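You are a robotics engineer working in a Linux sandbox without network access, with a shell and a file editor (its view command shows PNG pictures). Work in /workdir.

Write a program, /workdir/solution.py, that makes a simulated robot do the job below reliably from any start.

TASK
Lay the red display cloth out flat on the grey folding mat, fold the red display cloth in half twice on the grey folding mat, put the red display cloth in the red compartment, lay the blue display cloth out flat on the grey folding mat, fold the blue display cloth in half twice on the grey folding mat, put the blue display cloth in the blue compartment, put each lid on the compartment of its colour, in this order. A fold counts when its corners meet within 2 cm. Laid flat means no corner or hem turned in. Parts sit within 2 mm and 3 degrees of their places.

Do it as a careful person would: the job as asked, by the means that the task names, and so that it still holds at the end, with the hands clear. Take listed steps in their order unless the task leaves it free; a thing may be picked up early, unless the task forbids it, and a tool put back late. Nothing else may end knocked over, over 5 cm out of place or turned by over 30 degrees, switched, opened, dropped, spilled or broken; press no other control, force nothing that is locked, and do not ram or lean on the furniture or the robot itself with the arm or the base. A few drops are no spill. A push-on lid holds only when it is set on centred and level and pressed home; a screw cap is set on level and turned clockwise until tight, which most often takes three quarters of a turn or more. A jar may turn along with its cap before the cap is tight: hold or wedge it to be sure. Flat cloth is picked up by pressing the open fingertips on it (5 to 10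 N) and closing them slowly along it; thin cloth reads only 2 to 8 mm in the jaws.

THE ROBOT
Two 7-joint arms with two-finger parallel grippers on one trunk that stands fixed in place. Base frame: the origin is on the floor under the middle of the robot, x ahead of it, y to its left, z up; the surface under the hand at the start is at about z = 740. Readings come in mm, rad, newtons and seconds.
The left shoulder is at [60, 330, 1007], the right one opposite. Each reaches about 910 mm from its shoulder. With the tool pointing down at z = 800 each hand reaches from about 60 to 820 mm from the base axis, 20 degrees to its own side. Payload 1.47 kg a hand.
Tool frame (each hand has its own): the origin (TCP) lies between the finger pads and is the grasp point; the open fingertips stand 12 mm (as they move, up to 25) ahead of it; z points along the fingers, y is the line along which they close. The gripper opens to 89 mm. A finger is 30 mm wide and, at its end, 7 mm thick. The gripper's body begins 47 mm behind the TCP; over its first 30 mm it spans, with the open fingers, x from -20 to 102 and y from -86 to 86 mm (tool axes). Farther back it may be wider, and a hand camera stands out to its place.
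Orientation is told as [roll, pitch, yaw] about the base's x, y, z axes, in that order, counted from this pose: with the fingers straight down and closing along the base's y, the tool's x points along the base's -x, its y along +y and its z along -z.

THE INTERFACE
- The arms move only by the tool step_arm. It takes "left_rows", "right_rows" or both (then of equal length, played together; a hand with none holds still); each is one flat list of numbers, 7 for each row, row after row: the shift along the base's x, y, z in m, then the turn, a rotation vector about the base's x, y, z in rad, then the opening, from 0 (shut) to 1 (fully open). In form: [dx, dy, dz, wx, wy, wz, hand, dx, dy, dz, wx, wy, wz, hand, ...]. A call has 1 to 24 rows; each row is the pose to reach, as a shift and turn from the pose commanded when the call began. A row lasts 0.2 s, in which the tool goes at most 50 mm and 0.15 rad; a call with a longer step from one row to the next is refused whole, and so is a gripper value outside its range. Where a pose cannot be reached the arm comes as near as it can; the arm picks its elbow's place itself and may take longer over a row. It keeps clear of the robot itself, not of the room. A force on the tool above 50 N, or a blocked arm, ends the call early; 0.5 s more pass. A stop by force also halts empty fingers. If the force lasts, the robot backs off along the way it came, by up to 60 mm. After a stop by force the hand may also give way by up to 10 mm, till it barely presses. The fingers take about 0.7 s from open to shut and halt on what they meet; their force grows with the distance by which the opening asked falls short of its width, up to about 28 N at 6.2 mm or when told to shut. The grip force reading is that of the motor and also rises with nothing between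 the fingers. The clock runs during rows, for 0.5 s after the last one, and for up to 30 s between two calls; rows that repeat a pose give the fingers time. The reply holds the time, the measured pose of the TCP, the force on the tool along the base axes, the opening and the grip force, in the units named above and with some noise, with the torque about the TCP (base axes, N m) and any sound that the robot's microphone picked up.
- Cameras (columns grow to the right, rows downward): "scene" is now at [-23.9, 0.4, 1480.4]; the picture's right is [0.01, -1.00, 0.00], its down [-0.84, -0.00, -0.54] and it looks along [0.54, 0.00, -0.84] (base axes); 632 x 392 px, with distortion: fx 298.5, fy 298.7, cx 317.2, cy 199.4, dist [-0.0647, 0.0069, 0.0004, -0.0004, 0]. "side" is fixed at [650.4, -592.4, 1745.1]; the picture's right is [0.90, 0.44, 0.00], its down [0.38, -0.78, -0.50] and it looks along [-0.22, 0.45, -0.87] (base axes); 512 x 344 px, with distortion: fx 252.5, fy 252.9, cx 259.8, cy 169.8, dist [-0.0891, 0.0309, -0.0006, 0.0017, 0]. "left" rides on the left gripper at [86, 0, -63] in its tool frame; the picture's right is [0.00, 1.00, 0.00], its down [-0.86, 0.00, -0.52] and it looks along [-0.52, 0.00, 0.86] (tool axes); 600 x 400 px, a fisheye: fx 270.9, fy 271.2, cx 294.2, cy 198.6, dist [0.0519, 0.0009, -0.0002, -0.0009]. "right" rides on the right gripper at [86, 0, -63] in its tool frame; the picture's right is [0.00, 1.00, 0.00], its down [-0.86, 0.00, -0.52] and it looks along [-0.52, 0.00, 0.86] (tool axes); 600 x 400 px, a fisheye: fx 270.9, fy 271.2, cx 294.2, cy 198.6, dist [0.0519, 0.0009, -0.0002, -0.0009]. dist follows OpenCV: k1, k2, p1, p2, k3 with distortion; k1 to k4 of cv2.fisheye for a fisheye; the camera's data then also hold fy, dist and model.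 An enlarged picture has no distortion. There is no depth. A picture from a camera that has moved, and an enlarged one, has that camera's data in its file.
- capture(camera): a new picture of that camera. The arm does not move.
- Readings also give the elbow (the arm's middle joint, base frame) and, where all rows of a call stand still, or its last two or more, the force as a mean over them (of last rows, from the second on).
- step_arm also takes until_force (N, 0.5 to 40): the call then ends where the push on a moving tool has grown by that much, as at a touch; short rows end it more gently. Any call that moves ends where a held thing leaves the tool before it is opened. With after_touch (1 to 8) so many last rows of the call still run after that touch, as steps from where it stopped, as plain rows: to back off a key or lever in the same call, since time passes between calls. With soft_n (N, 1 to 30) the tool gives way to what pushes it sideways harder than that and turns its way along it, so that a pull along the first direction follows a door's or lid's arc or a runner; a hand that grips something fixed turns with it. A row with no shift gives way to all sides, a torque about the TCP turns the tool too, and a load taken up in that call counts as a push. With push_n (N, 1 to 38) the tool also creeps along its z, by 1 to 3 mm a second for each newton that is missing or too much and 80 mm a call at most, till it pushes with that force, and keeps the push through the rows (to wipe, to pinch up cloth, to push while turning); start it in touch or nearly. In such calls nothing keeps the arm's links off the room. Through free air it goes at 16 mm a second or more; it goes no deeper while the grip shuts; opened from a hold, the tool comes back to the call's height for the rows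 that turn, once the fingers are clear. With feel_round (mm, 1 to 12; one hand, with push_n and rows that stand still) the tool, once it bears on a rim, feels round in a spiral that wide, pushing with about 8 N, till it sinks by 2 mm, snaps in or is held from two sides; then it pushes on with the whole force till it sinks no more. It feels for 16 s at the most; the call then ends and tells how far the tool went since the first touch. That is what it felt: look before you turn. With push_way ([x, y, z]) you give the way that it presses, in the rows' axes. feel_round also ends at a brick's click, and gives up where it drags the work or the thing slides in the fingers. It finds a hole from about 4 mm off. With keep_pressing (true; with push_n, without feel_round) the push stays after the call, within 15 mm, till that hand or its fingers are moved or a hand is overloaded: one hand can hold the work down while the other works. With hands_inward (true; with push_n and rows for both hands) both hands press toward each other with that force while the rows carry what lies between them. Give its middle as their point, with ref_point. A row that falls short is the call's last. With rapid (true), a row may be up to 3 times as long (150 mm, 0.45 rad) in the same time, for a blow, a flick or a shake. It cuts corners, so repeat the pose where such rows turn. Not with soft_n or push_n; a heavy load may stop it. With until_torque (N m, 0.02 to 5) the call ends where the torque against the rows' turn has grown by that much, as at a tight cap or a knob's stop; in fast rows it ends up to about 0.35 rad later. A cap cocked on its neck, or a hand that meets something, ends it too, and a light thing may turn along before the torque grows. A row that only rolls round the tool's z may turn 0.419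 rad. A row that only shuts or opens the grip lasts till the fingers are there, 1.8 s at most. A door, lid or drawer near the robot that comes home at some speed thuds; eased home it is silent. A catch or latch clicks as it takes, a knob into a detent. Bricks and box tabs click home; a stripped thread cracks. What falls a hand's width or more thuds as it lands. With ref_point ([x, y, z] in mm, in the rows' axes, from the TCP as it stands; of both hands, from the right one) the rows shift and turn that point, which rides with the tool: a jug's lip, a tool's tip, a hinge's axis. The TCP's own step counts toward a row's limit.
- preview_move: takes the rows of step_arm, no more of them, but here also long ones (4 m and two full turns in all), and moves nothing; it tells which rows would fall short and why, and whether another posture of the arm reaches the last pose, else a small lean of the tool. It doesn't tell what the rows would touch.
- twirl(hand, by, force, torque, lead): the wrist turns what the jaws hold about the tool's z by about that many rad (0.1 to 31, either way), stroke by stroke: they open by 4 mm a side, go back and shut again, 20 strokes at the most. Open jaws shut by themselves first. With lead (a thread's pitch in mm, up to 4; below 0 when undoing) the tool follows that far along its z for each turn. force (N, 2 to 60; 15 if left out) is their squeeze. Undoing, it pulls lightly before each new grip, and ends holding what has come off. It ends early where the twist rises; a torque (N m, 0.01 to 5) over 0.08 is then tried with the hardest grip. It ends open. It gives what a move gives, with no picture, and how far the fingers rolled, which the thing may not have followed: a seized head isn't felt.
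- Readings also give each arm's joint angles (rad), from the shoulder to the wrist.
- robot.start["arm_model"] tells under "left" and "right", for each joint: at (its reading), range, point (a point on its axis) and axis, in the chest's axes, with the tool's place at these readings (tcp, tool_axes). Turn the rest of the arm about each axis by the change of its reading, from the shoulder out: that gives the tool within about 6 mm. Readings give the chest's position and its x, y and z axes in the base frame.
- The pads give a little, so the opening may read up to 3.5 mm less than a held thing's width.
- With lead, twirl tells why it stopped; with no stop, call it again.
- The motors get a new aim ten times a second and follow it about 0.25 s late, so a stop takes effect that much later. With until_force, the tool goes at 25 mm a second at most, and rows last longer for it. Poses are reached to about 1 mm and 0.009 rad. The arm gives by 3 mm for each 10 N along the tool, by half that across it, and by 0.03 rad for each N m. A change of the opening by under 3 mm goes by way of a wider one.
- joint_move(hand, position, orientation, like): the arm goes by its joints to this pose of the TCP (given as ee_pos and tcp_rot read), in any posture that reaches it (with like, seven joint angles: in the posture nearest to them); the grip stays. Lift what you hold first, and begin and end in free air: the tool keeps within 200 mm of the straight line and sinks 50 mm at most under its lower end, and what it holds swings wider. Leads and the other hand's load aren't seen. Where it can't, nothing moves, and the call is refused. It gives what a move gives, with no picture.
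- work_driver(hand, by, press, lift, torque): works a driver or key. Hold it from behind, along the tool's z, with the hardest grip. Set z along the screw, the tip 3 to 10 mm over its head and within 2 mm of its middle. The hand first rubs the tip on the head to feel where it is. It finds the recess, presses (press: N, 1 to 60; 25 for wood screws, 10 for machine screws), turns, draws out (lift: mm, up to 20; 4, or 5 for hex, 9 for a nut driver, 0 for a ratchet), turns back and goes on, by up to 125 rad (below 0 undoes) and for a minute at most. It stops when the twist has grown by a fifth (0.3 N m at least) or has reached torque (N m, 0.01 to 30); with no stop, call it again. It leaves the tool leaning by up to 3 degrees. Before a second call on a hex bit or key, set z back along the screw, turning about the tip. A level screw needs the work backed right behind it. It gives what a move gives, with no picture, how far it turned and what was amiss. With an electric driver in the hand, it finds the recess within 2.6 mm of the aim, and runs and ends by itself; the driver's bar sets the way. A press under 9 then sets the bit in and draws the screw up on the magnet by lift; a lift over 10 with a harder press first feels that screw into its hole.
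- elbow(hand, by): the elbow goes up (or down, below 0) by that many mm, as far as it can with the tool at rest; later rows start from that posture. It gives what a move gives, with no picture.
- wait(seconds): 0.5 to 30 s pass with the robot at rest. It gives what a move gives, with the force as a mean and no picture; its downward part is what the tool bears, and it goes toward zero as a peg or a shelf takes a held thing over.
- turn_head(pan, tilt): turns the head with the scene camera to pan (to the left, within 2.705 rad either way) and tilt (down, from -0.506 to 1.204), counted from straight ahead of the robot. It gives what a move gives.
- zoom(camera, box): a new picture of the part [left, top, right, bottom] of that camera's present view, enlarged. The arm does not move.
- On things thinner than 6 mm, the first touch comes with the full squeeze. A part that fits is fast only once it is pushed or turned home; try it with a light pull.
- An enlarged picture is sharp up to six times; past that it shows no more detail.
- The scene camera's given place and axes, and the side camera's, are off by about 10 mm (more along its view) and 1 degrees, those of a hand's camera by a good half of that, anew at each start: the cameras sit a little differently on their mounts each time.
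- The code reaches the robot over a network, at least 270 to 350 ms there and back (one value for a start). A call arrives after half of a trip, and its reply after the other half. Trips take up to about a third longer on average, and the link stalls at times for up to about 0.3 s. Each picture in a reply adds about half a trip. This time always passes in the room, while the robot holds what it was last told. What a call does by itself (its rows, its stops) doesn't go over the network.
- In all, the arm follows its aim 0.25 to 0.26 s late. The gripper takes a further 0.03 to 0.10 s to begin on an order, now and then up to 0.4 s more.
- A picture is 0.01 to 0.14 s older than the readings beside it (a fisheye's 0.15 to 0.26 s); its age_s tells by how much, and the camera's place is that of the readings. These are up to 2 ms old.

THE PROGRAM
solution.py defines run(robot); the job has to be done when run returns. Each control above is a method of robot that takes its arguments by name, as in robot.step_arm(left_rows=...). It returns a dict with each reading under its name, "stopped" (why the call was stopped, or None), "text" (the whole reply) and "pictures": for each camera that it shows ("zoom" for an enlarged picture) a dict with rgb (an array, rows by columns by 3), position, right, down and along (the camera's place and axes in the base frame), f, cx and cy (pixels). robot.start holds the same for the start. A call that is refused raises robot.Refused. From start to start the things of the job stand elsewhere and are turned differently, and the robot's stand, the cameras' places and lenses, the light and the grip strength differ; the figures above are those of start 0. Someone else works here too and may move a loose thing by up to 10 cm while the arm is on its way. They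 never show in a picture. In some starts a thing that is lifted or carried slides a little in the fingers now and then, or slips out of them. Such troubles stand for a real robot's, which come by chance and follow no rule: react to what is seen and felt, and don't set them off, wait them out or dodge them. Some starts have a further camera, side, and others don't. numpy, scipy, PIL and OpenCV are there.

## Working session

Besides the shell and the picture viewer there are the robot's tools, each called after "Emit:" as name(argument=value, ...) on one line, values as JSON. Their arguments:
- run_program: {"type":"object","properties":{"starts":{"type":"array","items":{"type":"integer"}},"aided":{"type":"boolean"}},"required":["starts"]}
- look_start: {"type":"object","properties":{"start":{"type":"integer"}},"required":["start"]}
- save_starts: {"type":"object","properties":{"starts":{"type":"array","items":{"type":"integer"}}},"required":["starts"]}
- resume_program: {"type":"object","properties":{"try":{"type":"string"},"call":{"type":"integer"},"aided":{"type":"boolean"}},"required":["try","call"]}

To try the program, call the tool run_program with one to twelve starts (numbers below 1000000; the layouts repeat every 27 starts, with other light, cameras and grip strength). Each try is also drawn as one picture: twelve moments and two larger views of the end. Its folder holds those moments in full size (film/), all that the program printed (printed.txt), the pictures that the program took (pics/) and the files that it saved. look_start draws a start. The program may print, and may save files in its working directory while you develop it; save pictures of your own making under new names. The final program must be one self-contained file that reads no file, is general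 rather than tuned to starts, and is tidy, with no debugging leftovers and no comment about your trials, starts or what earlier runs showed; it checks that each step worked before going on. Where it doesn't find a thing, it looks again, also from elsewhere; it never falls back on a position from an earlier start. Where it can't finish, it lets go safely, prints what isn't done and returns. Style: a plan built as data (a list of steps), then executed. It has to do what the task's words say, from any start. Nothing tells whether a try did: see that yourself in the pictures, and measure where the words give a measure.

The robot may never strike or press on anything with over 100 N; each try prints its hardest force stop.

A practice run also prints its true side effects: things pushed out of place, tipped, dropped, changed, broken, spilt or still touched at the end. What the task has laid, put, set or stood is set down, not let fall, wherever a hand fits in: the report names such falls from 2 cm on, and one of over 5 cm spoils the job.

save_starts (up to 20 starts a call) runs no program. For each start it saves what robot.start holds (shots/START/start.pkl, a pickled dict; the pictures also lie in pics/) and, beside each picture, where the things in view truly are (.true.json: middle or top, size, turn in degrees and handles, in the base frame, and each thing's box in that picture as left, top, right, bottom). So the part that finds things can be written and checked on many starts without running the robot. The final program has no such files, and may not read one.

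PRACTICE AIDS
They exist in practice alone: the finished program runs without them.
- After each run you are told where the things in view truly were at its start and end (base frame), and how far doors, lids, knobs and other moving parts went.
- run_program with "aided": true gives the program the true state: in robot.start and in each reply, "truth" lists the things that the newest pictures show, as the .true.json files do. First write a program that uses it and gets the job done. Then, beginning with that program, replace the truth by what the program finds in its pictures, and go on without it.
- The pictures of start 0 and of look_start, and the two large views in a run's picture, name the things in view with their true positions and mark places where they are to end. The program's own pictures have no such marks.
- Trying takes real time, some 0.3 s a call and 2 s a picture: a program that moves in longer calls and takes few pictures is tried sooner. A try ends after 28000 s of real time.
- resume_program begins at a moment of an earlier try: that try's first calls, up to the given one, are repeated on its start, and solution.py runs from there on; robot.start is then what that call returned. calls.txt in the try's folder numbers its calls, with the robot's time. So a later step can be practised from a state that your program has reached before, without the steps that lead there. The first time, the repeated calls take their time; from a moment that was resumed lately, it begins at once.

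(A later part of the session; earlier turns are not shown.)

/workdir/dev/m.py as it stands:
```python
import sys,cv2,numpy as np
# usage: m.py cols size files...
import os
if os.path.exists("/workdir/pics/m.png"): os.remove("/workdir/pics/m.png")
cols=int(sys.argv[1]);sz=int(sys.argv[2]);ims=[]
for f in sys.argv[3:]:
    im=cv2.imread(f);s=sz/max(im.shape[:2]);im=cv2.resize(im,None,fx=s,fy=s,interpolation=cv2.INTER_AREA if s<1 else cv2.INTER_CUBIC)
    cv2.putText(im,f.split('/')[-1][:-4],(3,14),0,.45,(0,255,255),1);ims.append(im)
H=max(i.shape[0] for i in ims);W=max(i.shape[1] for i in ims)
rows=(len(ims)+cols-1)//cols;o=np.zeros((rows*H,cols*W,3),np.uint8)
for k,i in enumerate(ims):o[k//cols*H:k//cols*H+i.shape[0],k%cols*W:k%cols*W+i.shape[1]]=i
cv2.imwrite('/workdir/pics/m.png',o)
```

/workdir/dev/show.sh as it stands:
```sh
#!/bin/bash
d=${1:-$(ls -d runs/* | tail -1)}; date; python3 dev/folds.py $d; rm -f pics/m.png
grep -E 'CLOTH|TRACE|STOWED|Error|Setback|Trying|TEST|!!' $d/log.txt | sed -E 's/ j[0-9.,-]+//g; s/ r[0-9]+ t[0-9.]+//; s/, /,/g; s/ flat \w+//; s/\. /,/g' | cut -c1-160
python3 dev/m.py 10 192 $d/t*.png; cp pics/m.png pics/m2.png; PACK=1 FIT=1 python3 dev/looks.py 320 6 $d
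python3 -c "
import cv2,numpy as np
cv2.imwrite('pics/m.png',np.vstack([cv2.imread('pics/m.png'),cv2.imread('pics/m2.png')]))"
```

Emit:
resume_program(try="010_start4", call=141, aided=true)

```text
start 4: the program ran to its end; ended at 398 s after 15 calls; force stops 0; side effects: none; picture: runs/027_start4/film.png
truly, at the start (base frame, mm): red display cloth middle [428.0, 343.0, 761.0], its own corners [[455.0, 323.0, 741.0], [434.0, 263.0, 758.0], [375.0, 241.0, 744.0], [394.0, 419.0, 742.0]], 24% lying open; grey folding mat top [490.0, 86.0, 742.0], turned -90.0 degrees; red compartment top [387.0, -197.0, 746.0], turned -90.0 degrees; blue display cloth middle [621.0, 428.0, 761.0], its own corners [[603.0, 453.0, 742.0], [625.0, 504.0, 753.0], [720.0, 486.0, 741.0], [545.0, 415.0, 741.0]], 22% lying open; blue compartment top [563.0, -197.0, 746.0], turned -90.0 degrees; red box lid middle [598.0, -419.0, 756.0], turned 156.0 degrees; blue box lid middle [378.0, -419.0, 756.0], turned -90.0 degrees; cloth box middle [475.0, -197.0, 762.0], turned -90.0 degrees
truly, at the end (base frame, mm): red display cloth middle [476.0, 78.0, 744.0], its own corners [[340.0, 195.0, 750.0], [588.0, 199.0, 754.0], [606.0, -40.0, 743.0], [367.0, -45.0, 753.0]], 98% lying open; grey folding mat top [490.0, 86.0, 742.0], turned -90.0 degrees; red compartment top [387.0, -197.0, 746.0], turned -90.0 degrees; blue display cloth middle [621.0, 428.0, 761.0], its own corners [[603.0, 453.0, 742.0], [625.0, 504.0, 753.0], [720.0, 486.0, 741.0], [545.0, 415.0, 741.0]], 22% lying open; blue compartment top [563.0, -197.0, 746.0], turned -90.0 degrees; red box lid middle [598.0, -419.0, 756.0], turned 156.0 degrees; blue box lid middle [378.0, -419.0, 756.0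], turned -90.0 degrees; cloth box middle [475.0, -197.0, 762.0], turned -90.0 degrees
```

```bash
cd /workdir; dev/show.sh
```

```text
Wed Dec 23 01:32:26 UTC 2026
4 3:F0.98 6:F0.98 9:F0.98 12:F0.98
   CLOTH red spread 1.03 sides [252,259,256,255.] cut [10, 3, 9, 1.] TRUE 0.98 754.0 [[340,195,750],[588,199,754],[606,-40,743],[367,-45,753]]
Trying again: the hands would meet.
   CLOTH red spread 1.03 sides [253,259,257,256.] cut [10, 3, 9, 1.] TRUE 0.98 754.0 [[340,195,750],[588,199,754],[606,-40,743],[367,-45,753]]
Trying again: the hands would meet.
   CLOTH red spread 1.03 sides [253,259,257,256.] cut [10, 3, 9, 1.] TRUE 0.98 754.0 [[340,195,750],[588,199,754],[606,-40,743],[367,-45,753]]
Trying again: the hands would meet.
   CLOTH red spread 1.03 sides [252,259,257,256.] cut [10, 3, 9, 1.] TRUE 0.98 754.0 [[340,195,750],[588,199,754],[606,-40,743],[367,-45,753]]
   see_cloth('red',j.work.xy);j.fold_once('red');j.fold_again('red');j.stow('red');print('STOWED',r.truth['red display cloth'])[ WARN:0@0.012] global loadsave.cpp:275 findDecoder imread_('runs/027_start4/t*.png'): can't open/read file: check file path/integrity
Traceback (most recent call last):
  File "/workdir/dev/m.py", line 7, in <module>
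    im=cv2.imread(f);s=sz/max(im.shape[:2]);im=cv2.resize(im,None,fx=s,fy=s,interpolation=cv2.INTER_AREA if s<1 else cv2.INTER_CUBIC)
                              ^^^^^^^^
AttributeError: 'NoneType' object has no attribute 'shape'
cp: cannot stat 'pics/m.png': No such file or directory
```

View /workdir/pics/m.png

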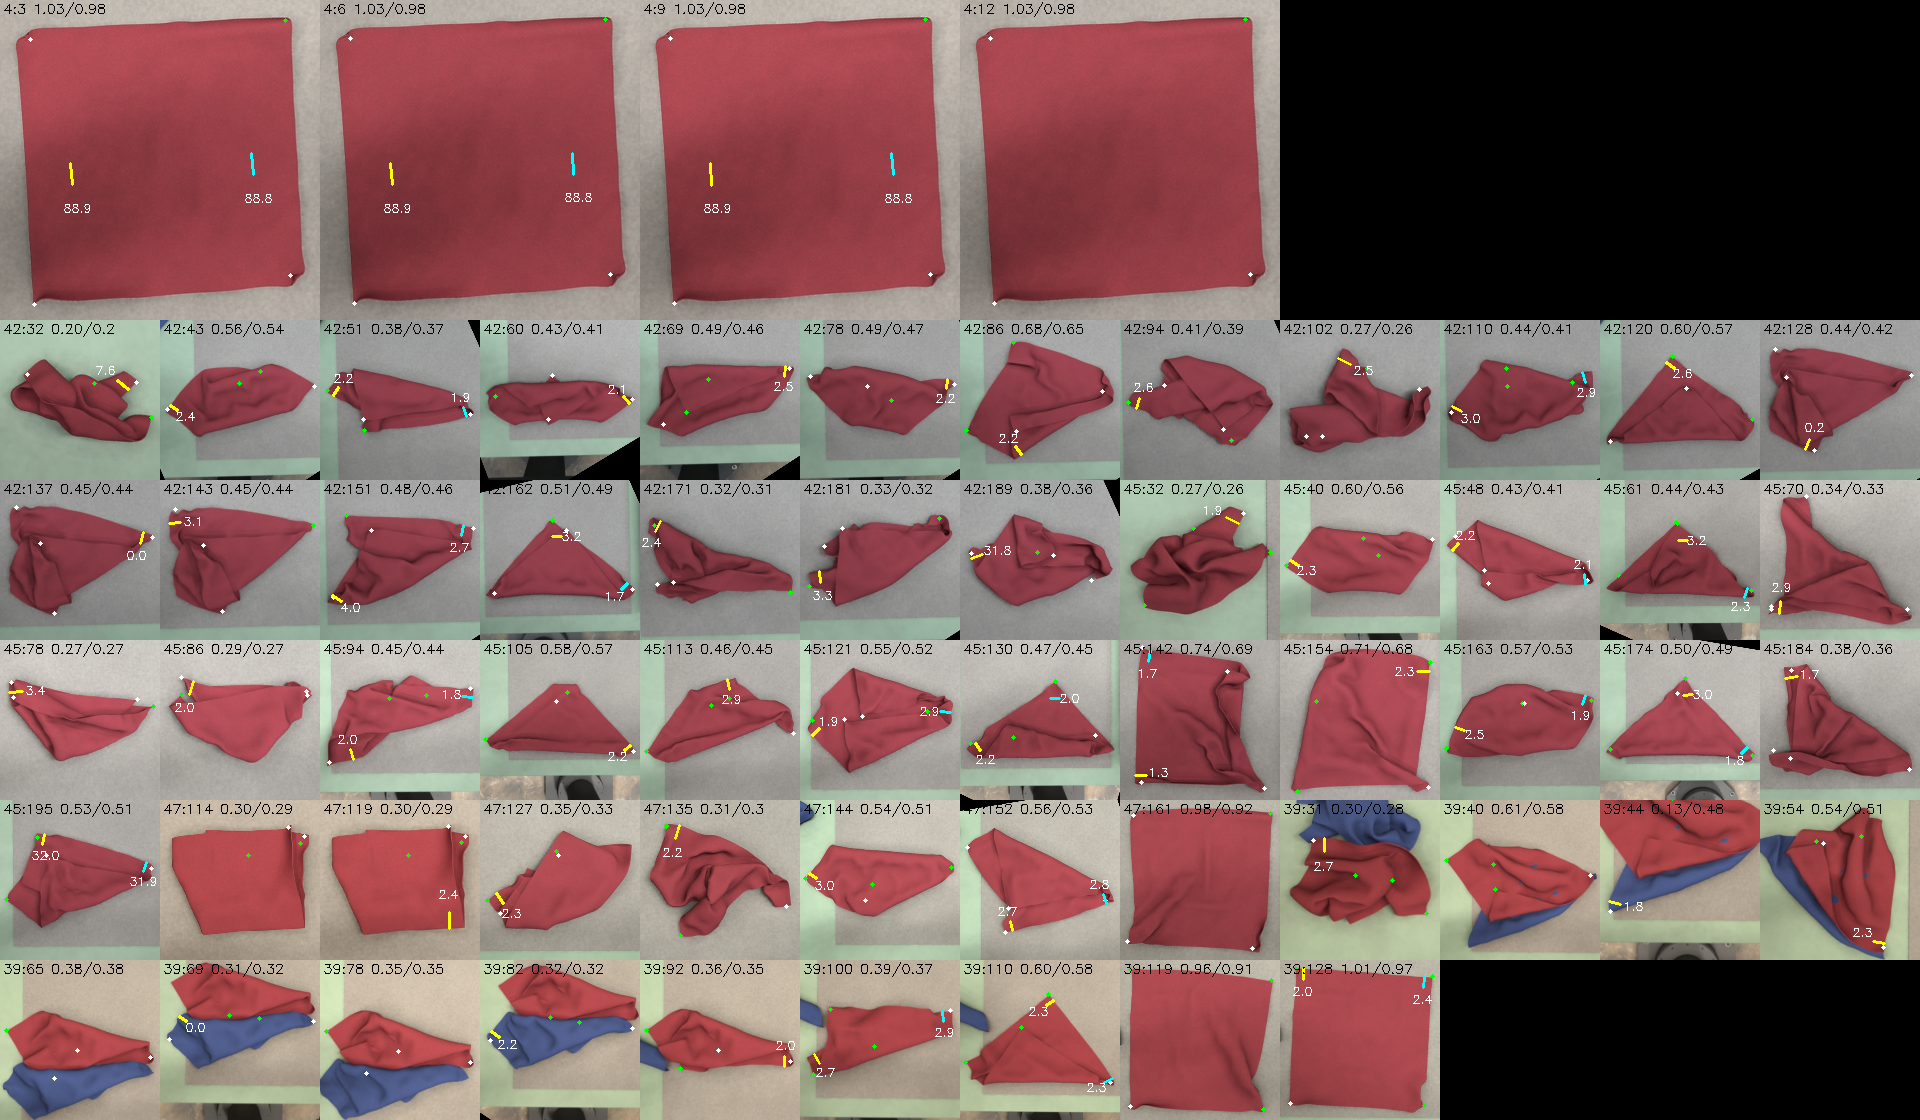

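```bash
cd /workdir; wc -l dev/*.py; cat dev/head.py dev/motion.py
```

```text
    10 dev/aim.py
   153 dev/cloth.py
   153 dev/cloth_026.py
     8 dev/ed.py
    70 dev/exp1.py
    45 dev/exp2.py
    11 dev/exp3.py
    23 dev/exp4.py
    13 dev/exp5.py
     8 dev/exp6.py
     7 dev/exp7.py
     6 dev/exp8.py
    26 dev/exp9.py
    21 dev/folds.py
    71 dev/head.py
   529 dev/job.py
   424 dev/job_008.py
   503 dev/job_014.py
   521 dev/job_023.py
   543 dev/job_026.py
    21 dev/layers.py
    79 dev/lib0.py
    28 dev/lib7.py
    28 dev/lib8.py
    24 dev/looks.py
    12 dev/m.py
    23 dev/mkres.py
    39 dev/mock.py
   231 dev/motion.py
   156 dev/motion_old.py
    11 dev/names.py
    35 dev/plan.py
     9 dev/res.py
    14 dev/sheet.py
    99 dev/spy.py
    12 dev/stat1.py
    14 dev/t1.py
    13 dev/t2.py
    19 dev/t3.py
    10 dev/t4.py
     6 dev/t5.py
   337 dev/vision.py
  4365 total
"""Flattens, folds and boxes two display cloths, then puts the lids on their compartments.

Lengths are in mm and angles in rad, in the robot's base frame.
"""
from collections import Counter, namedtuple
from contextlib import suppress
from copy import copy
from itertools import combinations, permutations, product

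import cv2
import numpy as np
from scipy.ndimage import gaussian_filter1d, minimum_filter1d
from scipy.optimize import least_squares
from scipy.spatial.distance import cdist
from scipy.spatial.transform import Rotation

# The things of the job
COLOURS = ("red", "blue")
TABLE_Z = 740.0
MAT_SIZE, MAT_Z = (400.0, 330.0), TABLE_Z + 2
BOX_SIZE, BOX_FLOOR, BOX_TOP = (352.0, 176.0), TABLE_Z + 6, TABLE_Z + 44
COMPARTMENT_SIDE, COMPARTMENT_AT = 164.0, {"red": (-88.0, 0.0), "blue": (88.0, 0.0)}
INLAY_SIDE, LID_THICKNESS, PLUG_DEPTH = 149.0, 12.0, 6.0
CLOTH_SIDE = 250.0
CLEAR_Z = TABLE_Z + 95

# The robot
HANDS = ("left", "right")
SIDE = {"left": 1.0, "right": -1.0}
OTHER = {"left": "right", "right": "left", "red": "blue", "blue": "red"}
FULL_OPENING, FINGER_AHEAD, FINGER_WIDTH, FINGER_THICKNESS = 89.0, 26.0, 30.0, 7.0
CAMERA_AT = np.array([86.0, 0.0, -63.0])
CAMERA_AXES = np.array([[0.0, 1.0, 0.0], [-0.857, 0.0, -0.516], [-0.516, 0.0, 0.857]])
WRIST_BEHIND, WRIST_ASIDE, WRIST_REACH, WRIST_ROLL = 247.0, 76.0, 634.0, 2.55
NEAREST_REACH, WOUND_UP = 265.0, 0.7
HAND_BALLS = np.array([[0, 0, 5, 32], [0, 35, -55, 32], [0, -35, -55, 32], [0, 0, -110, 54], [0, 0, -165, 54],
                       [0, 0, -215, 54], [0, 0, -265, 62], [86, 0, -63, 26], [66, 0, -105, 24], [-62, 0, -150, 28]])
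ROW_TIME, ROW_TURN, ROWS_PER_CALL = 0.2, 0.14, 24


class Setback(Exception):
    """A step did not work out."""


class Unfolded(Setback):
    """The cloth has lost its shape and has to be laid out anew."""


def unit(v):
    v = np.asarray(v, float)
    return v / max(np.linalg.norm(v), 1e-9)


def distance(a, b):
    return float(np.linalg.norm(np.subtract(a, b)))


def heading(v):
    return float(np.arctan2(v[1], v[0]))


def towards(angle):
    return np.array([np.cos(angle), np.sin(angle)])


def across(v):
    return np.array([-v[1], v[0]])


def wrap(angle, period=2 * np.pi):
    return (angle + period / 2) % period - period / 2


# ---------------------------------------------------------------- moving

class Pose:
    """A hand's pose, told by its fingertips: xy is their middle and z their lowest point.

    facing is the bearing of the camera's side of the hand, counted on without wrapping; the fingers close across it.
    lean is the way the fingers point off the vertical, and its length is the angle.
    """

    def __init__(self, xy, z, facing, lean=(0.0, 0.0), opening=0.0):
        self.xy, self.z, self.facing = np.array(xy, float), float(z), float(facing)
        self.lean, self.opening = np.array(lean, float), float(opening)

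    @staticmethod
    def of_tool(tcp, turn, near_facing, opening):
        fingers = turn.apply([0, 0, 1])
        lean = unit(fingers[:2]) * np.arccos(np.clip(-fingers[2], -1, 1))
        facing = heading((Rotation.from_rotvec([-lean[1], lean[0], 0]) * turn).apply([1, 0, 0]))
        return Pose((0, 0), 0, near_facing + wrap(facing - near_facing), lean, opening).with_point_at(np.zeros(3), tcp)

    def but(self, **changes):
        return Pose(**{**vars(self), **changes})

    def shifted(self, xy=(0.0, 0.0), z=0.0):
        return self.but(xy=self.xy + xy, z=self.z + z)

    def blend(self, other, t):
        return Pose(**{name: value + t * (getattr(other, name) - value) for name, value in vars(self).items()})

    def with_point_at(self, tool_point, place):
        shift = place - self.tcp - self.rotation.apply(tool_point)
        return self.shifted(shift[:2], shift[2])

    @property
    def rotation(self):
        return Rotation.from_rotvec([self.lean[1], -self.lean[0], 0]) * Rotation.from_euler("xz", [np.pi, self.facing])

    @property
    def tcp(self):
        axes = self.rotation.as_matrix()
        dip = np.abs(axes[2, :2]) @ [FINGER_WIDTH / 2, min(self.opening, 45) / 2 + FINGER_THICKNESS]
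        drawn_back = (self.opening - 18) ** 2 / 390
        return np.array([*self.xy, self.z + dip]) - (FINGER_AHEAD - drawn_back) * axes[:, 2]


def each(poses, change):
    return {hand: change(pose) for hand, pose in poses.items()}


class Arms:
    """Moves the two hands through waypoints, each a dict of poses by hand, and keeps them apart."""

    def __init__(self, robot):
        self.robot = robot
        self.reading = robot.start
        chest = np.array(robot.start["chest position"])
        self.shoulder = {hand: chest + robot.start["arm_model"][hand]["point"][0] for hand in HANDS}
        self.height_error = dict.fromkeys(HANDS, 0.0)
        self.pose = {}
        for hand in HANDS:
            roll = SIDE[hand] * self.reading[hand + "_joint angles"][6]
            self.pose[hand] = self.measured(hand, self.bearing(hand, self.reading[hand + "_ee_pos"][:2]) + roll)

    def bearing(self, hand, xy):
        return heading(xy - self.shoulder[hand][:2])

    def range_to(self, hand, xy):
        return distance(xy, self.shoulder[hand][:2])

    def width(self, hand):
        return self.reading[hand + "_grip_width"]

    def force(self, hand):
        return np.array(self.reading[hand + "_ft_force"])

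    def tool_frame(self, hand):
        turn = Rotation.from_euler("xyz", self.reading[hand + "_tcp_rot"]) * Rotation.from_euler("y", np.pi)
        return np.array(self.reading[hand + "_ee_pos"], float), turn

    def measured(self, hand, near_facing=None, opening=None):
        near_facing = self.pose[hand].facing if near_facing is None else near_facing
        pose = Pose.of_tool(*self.tool_frame(hand), near_facing, self.width(hand) if opening is None else opening)
        return pose.shifted(z=-self.height_error[hand])

    def take_bearings(self, hands):
        """Counts further moves from where the hands really are, which takes out the arms' sag."""
        for hand in hands:
            self.pose[hand] = self.measured(hand, opening=self.pose[hand].opening)

    def overreach(self, hand, pose):
        fingers = pose.rotation.apply([0, 0, 1])
        arm = pose.tcp - WRIST_BEHIND * fingers - self.shoulder[hand]
        along = arm @ fingers
        return np.hypot(along, np.linalg.norm(arm - along * fingers) - WRIST_ASIDE) - WRIST_REACH

    def reachable(self, hand, pose):
        """The pose, leaning outward as much as the arm needs to get there."""
        outward = towards(self.bearing(hand, pose.xy))
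        for _ in range(12):
            missing = self.overreach(hand, pose)
            if missing <= 1:
                return pose
            pose = pose.but(lean=pose.lean + min(missing / 270, 0.2) * outward)
        raise Setback(f"the {hand} hand cannot reach {np.round(pose.tcp)}")

    def rock(self, hand, poses):
        """The least lean about the fingers' closing line, which keeps both tips down, that puts the poses within reach."""
        way = towards(poses[0].facing) * np.sign(np.cos(poses[0].facing - self.bearing(hand, poses[0].xy)))
        for angle in np.arange(0, 0.31, 0.02):
            if all(self.overreach(hand, pose.but(lean=pose.lean + angle * way)) < -3 for pose in poses):
                return angle * way
        return None

    def can_face(self, hand, pose):
        return abs(pose.facing - self.bearing(hand, pose.xy)) <= WRIST_ROLL

    def clearance(self, poses):
        """The gap between the two hands with their cameras, wrists and forearms."""
        middles = []
        for hand in HANDS:
            balls = poses[hand].tcp + poses[hand].rotation.apply(HAND_BALLS[:, :3])
            wrist = poses[hand].tcp + poses[hand].rotation.apply([0, 0, -WRIST_BEHIND])
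            home = unit((self.shoulder[hand] - wrist) * [1, 1, 0])
            middles.append(np.vstack([balls, wrist + np.outer([76, 150], home)]))
        radii = np.r_[HAND_BALLS[:, 3], 60, 60]
        return (cdist(*middles) - radii - radii[:, None]).min()

    def rows(self, waypoints, speed=240.0, least_rows=1):
        rows = [self.pose]
        for waypoint in waypoints:
            waypoint, fewest = waypoint if isinstance(waypoint, tuple) else (waypoint, least_rows)
            last = rows[-1]
            goal = {hand: self.reachable(hand, pose) for hand, pose in waypoint.items()}
            count = max(fewest, *(distance(pose.tcp, last[hand].tcp) / (speed * ROW_TIME) for hand, pose in goal.items()),
                        *(np.hypot(pose.facing - last[hand].facing, distance(pose.lean, last[hand].lean)) / ROW_TURN
                          for hand, pose in goal.items()))
            for count in int(np.ceil(count)) + np.array([0, 1, 2, 4, 8, 16]):
                leg = [{**last, **{hand: self.reachable(hand, last[hand].blend(pose, (k + 1) / count))
                                   for hand, pose in goal.items()}} for k in range(count)]
                if all((b[hand].rotation * a[hand].rotation.inv()).magnitude() < 0.149 and distance(a[hand].tcp, b[hand].tcp) < 49.9
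                       for a, b in zip([last] + leg, leg) for hand in goal):
                    break
            rows += leg
        return rows[1:]

    def keeps_apart(self, rows):
        return min(map(self.clearance, rows), default=0) >= min(0, self.clearance(self.pose) - 2)

    def play(self, rows, **options):
        """Sends rows to the robot. Returns why they ended early, or None."""
        hands = [hand for hand in HANDS if any(row[hand] is not self.pose[hand] for row in rows)]
        for first in range(0, len(rows), ROWS_PER_CALL):
            part = rows[first:first + ROWS_PER_CALL]
            numbers = {hand + "_rows": [number for row in part for number in self.numbers(hand, row[hand])] for hand in hands}
            self.reading = self.robot.step_arm(**numbers, **options)
            trouble = self.reading["stopped"] or ("out of reach" if "out of reach" in self.reading["text"] else None)
            self.pose = dict(part[-1])
            if trouble or "push_n" in options:
                for hand in hands:
                    self.pose[hand] = self.measured(hand, part[len(part) // 2][hand].facing, part[-1][hand].opening)
            if trouble:
                return trouble
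        return None

    def numbers(self, hand, pose):
        start = self.pose[hand]
        turn = (pose.rotation * start.rotation.inv()).as_rotvec()
        return [float(number) for number in (*(pose.tcp - start.tcp) / 1000, *turn, np.clip(pose.opening / FULL_OPENING, 0, 1))]

    def attempt(self, *waypoints, speed=240.0, least_rows=1, **options):
        """A move that may be stopped. Returns why it was, or None."""
        rows = self.rows(waypoints, speed, least_rows)
        if not self.keeps_apart(rows):
            raise Setback("the hands would meet")
        return self.play(rows, **options)

    def move(self, *waypoints, **options):
        trouble = self.attempt(*waypoints, **options)
        if trouble:
            raise Setback(f"a move ended early: {trouble}")

    def unwind(self, hand):
        """Brings the elbow back over the arm's line if the joints have wound up. The hand ends where it is."""
        joints, pose = self.reading[hand + "_joint angles"], self.pose[hand]
        if abs(joints[2]) > WOUND_UP or abs(joints[4]) > 2 * WOUND_UP or joints[5] < 0:
            bearing = self.bearing(hand, pose.xy - WRIST_BEHIND * pose.lean)
            like = np.array([-SIDE[hand] * bearing, 0, 0, joints[3], 0, 1.2, SIDE[hand] * (pose.facing - bearing)])
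            angles = (pose.rotation * Rotation.from_euler("y", -np.pi)).as_euler("xyz")
            with suppress(self.robot.Refused):
                self.reading = self.robot.joint_move(hand=hand, position=pose.tcp.tolist(), orientation=angles.tolist(), like=like.tolist())
                if self.reading["stopped"]:
                    self.take_bearings([hand])

    def travel(self, goals):
        """Takes hands to their goals above everything on the table, and round each other if need be."""
        for hand in goals:
            if self.pose[hand].opening > 0 and self.pose[hand].z > CLEAR_Z + 80 > goals[hand].z:
                self.unwind(hand)
        risen = {hand: self.pose[hand].but(z=max(self.pose[hand].z, CLEAR_Z)) for hand in goals}
        above = each(goals, lambda pose: pose.but(z=max(pose.z, CLEAR_Z)))
        for apart in (0, 50, 100, 160):
            detour = [{hand: pose.shifted((0, SIDE[hand] * apart)) for hand, pose in poses.items()} for poses in (risen, above)]
            rows = self.rows([risen, *detour, above, goals], least_rows=0)
            if self.keeps_apart(rows):
                trouble = self.play(rows)
                if trouble:
                    raise Setback(f"a move ended early: {trouble}")
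                return
        raise Setback("the hands would meet")

    def aside(self, hand, xy):
        """A pose that leaves the room over xy to the other hand. What the hand holds stays level in it."""
        pose = self.pose[hand]
        place = np.array([np.clip(xy[0], 400, 480), SIDE[hand] * np.clip(SIDE[hand] * xy[1] + 400, 200, 680)])
        if pose.opening == 0:
            return pose.but(xy=place, z=TABLE_Z + 200)
        bearing = self.bearing(hand, place)
        return Pose(place, TABLE_Z + 200, np.clip(pose.facing, bearing - 2, bearing + 2), opening=FULL_OPENING)

    def vantage(self, hand, xy, height, facing, offset=(0.0, 0.0)):
        """A pose with the camera aimed at xy from as nearly above xy + offset as the arm allows, clear of the fingers."""
        outward = towards(self.bearing(hand, xy))
        for short in sorted(range(-240, 500, 20), key=abs):
            slant = short * outward - offset
            lean = 0.28 * towards(facing) + unit(slant) * np.arctan2(np.linalg.norm(slant), height)
            pose = Pose(xy, 0, facing, lean, FULL_OPENING).with_point_at(CAMERA_AT, lifted(xy - slant, TABLE_Z + height))
            if self.overreach(hand, pose) <= -10 and self.range_to(hand, pose.xy - WRIST_BEHIND * lean) >= NEAREST_REACH:
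                return pose
        raise Setback(f"the {hand} hand cannot look at {np.round(xy)}")
```

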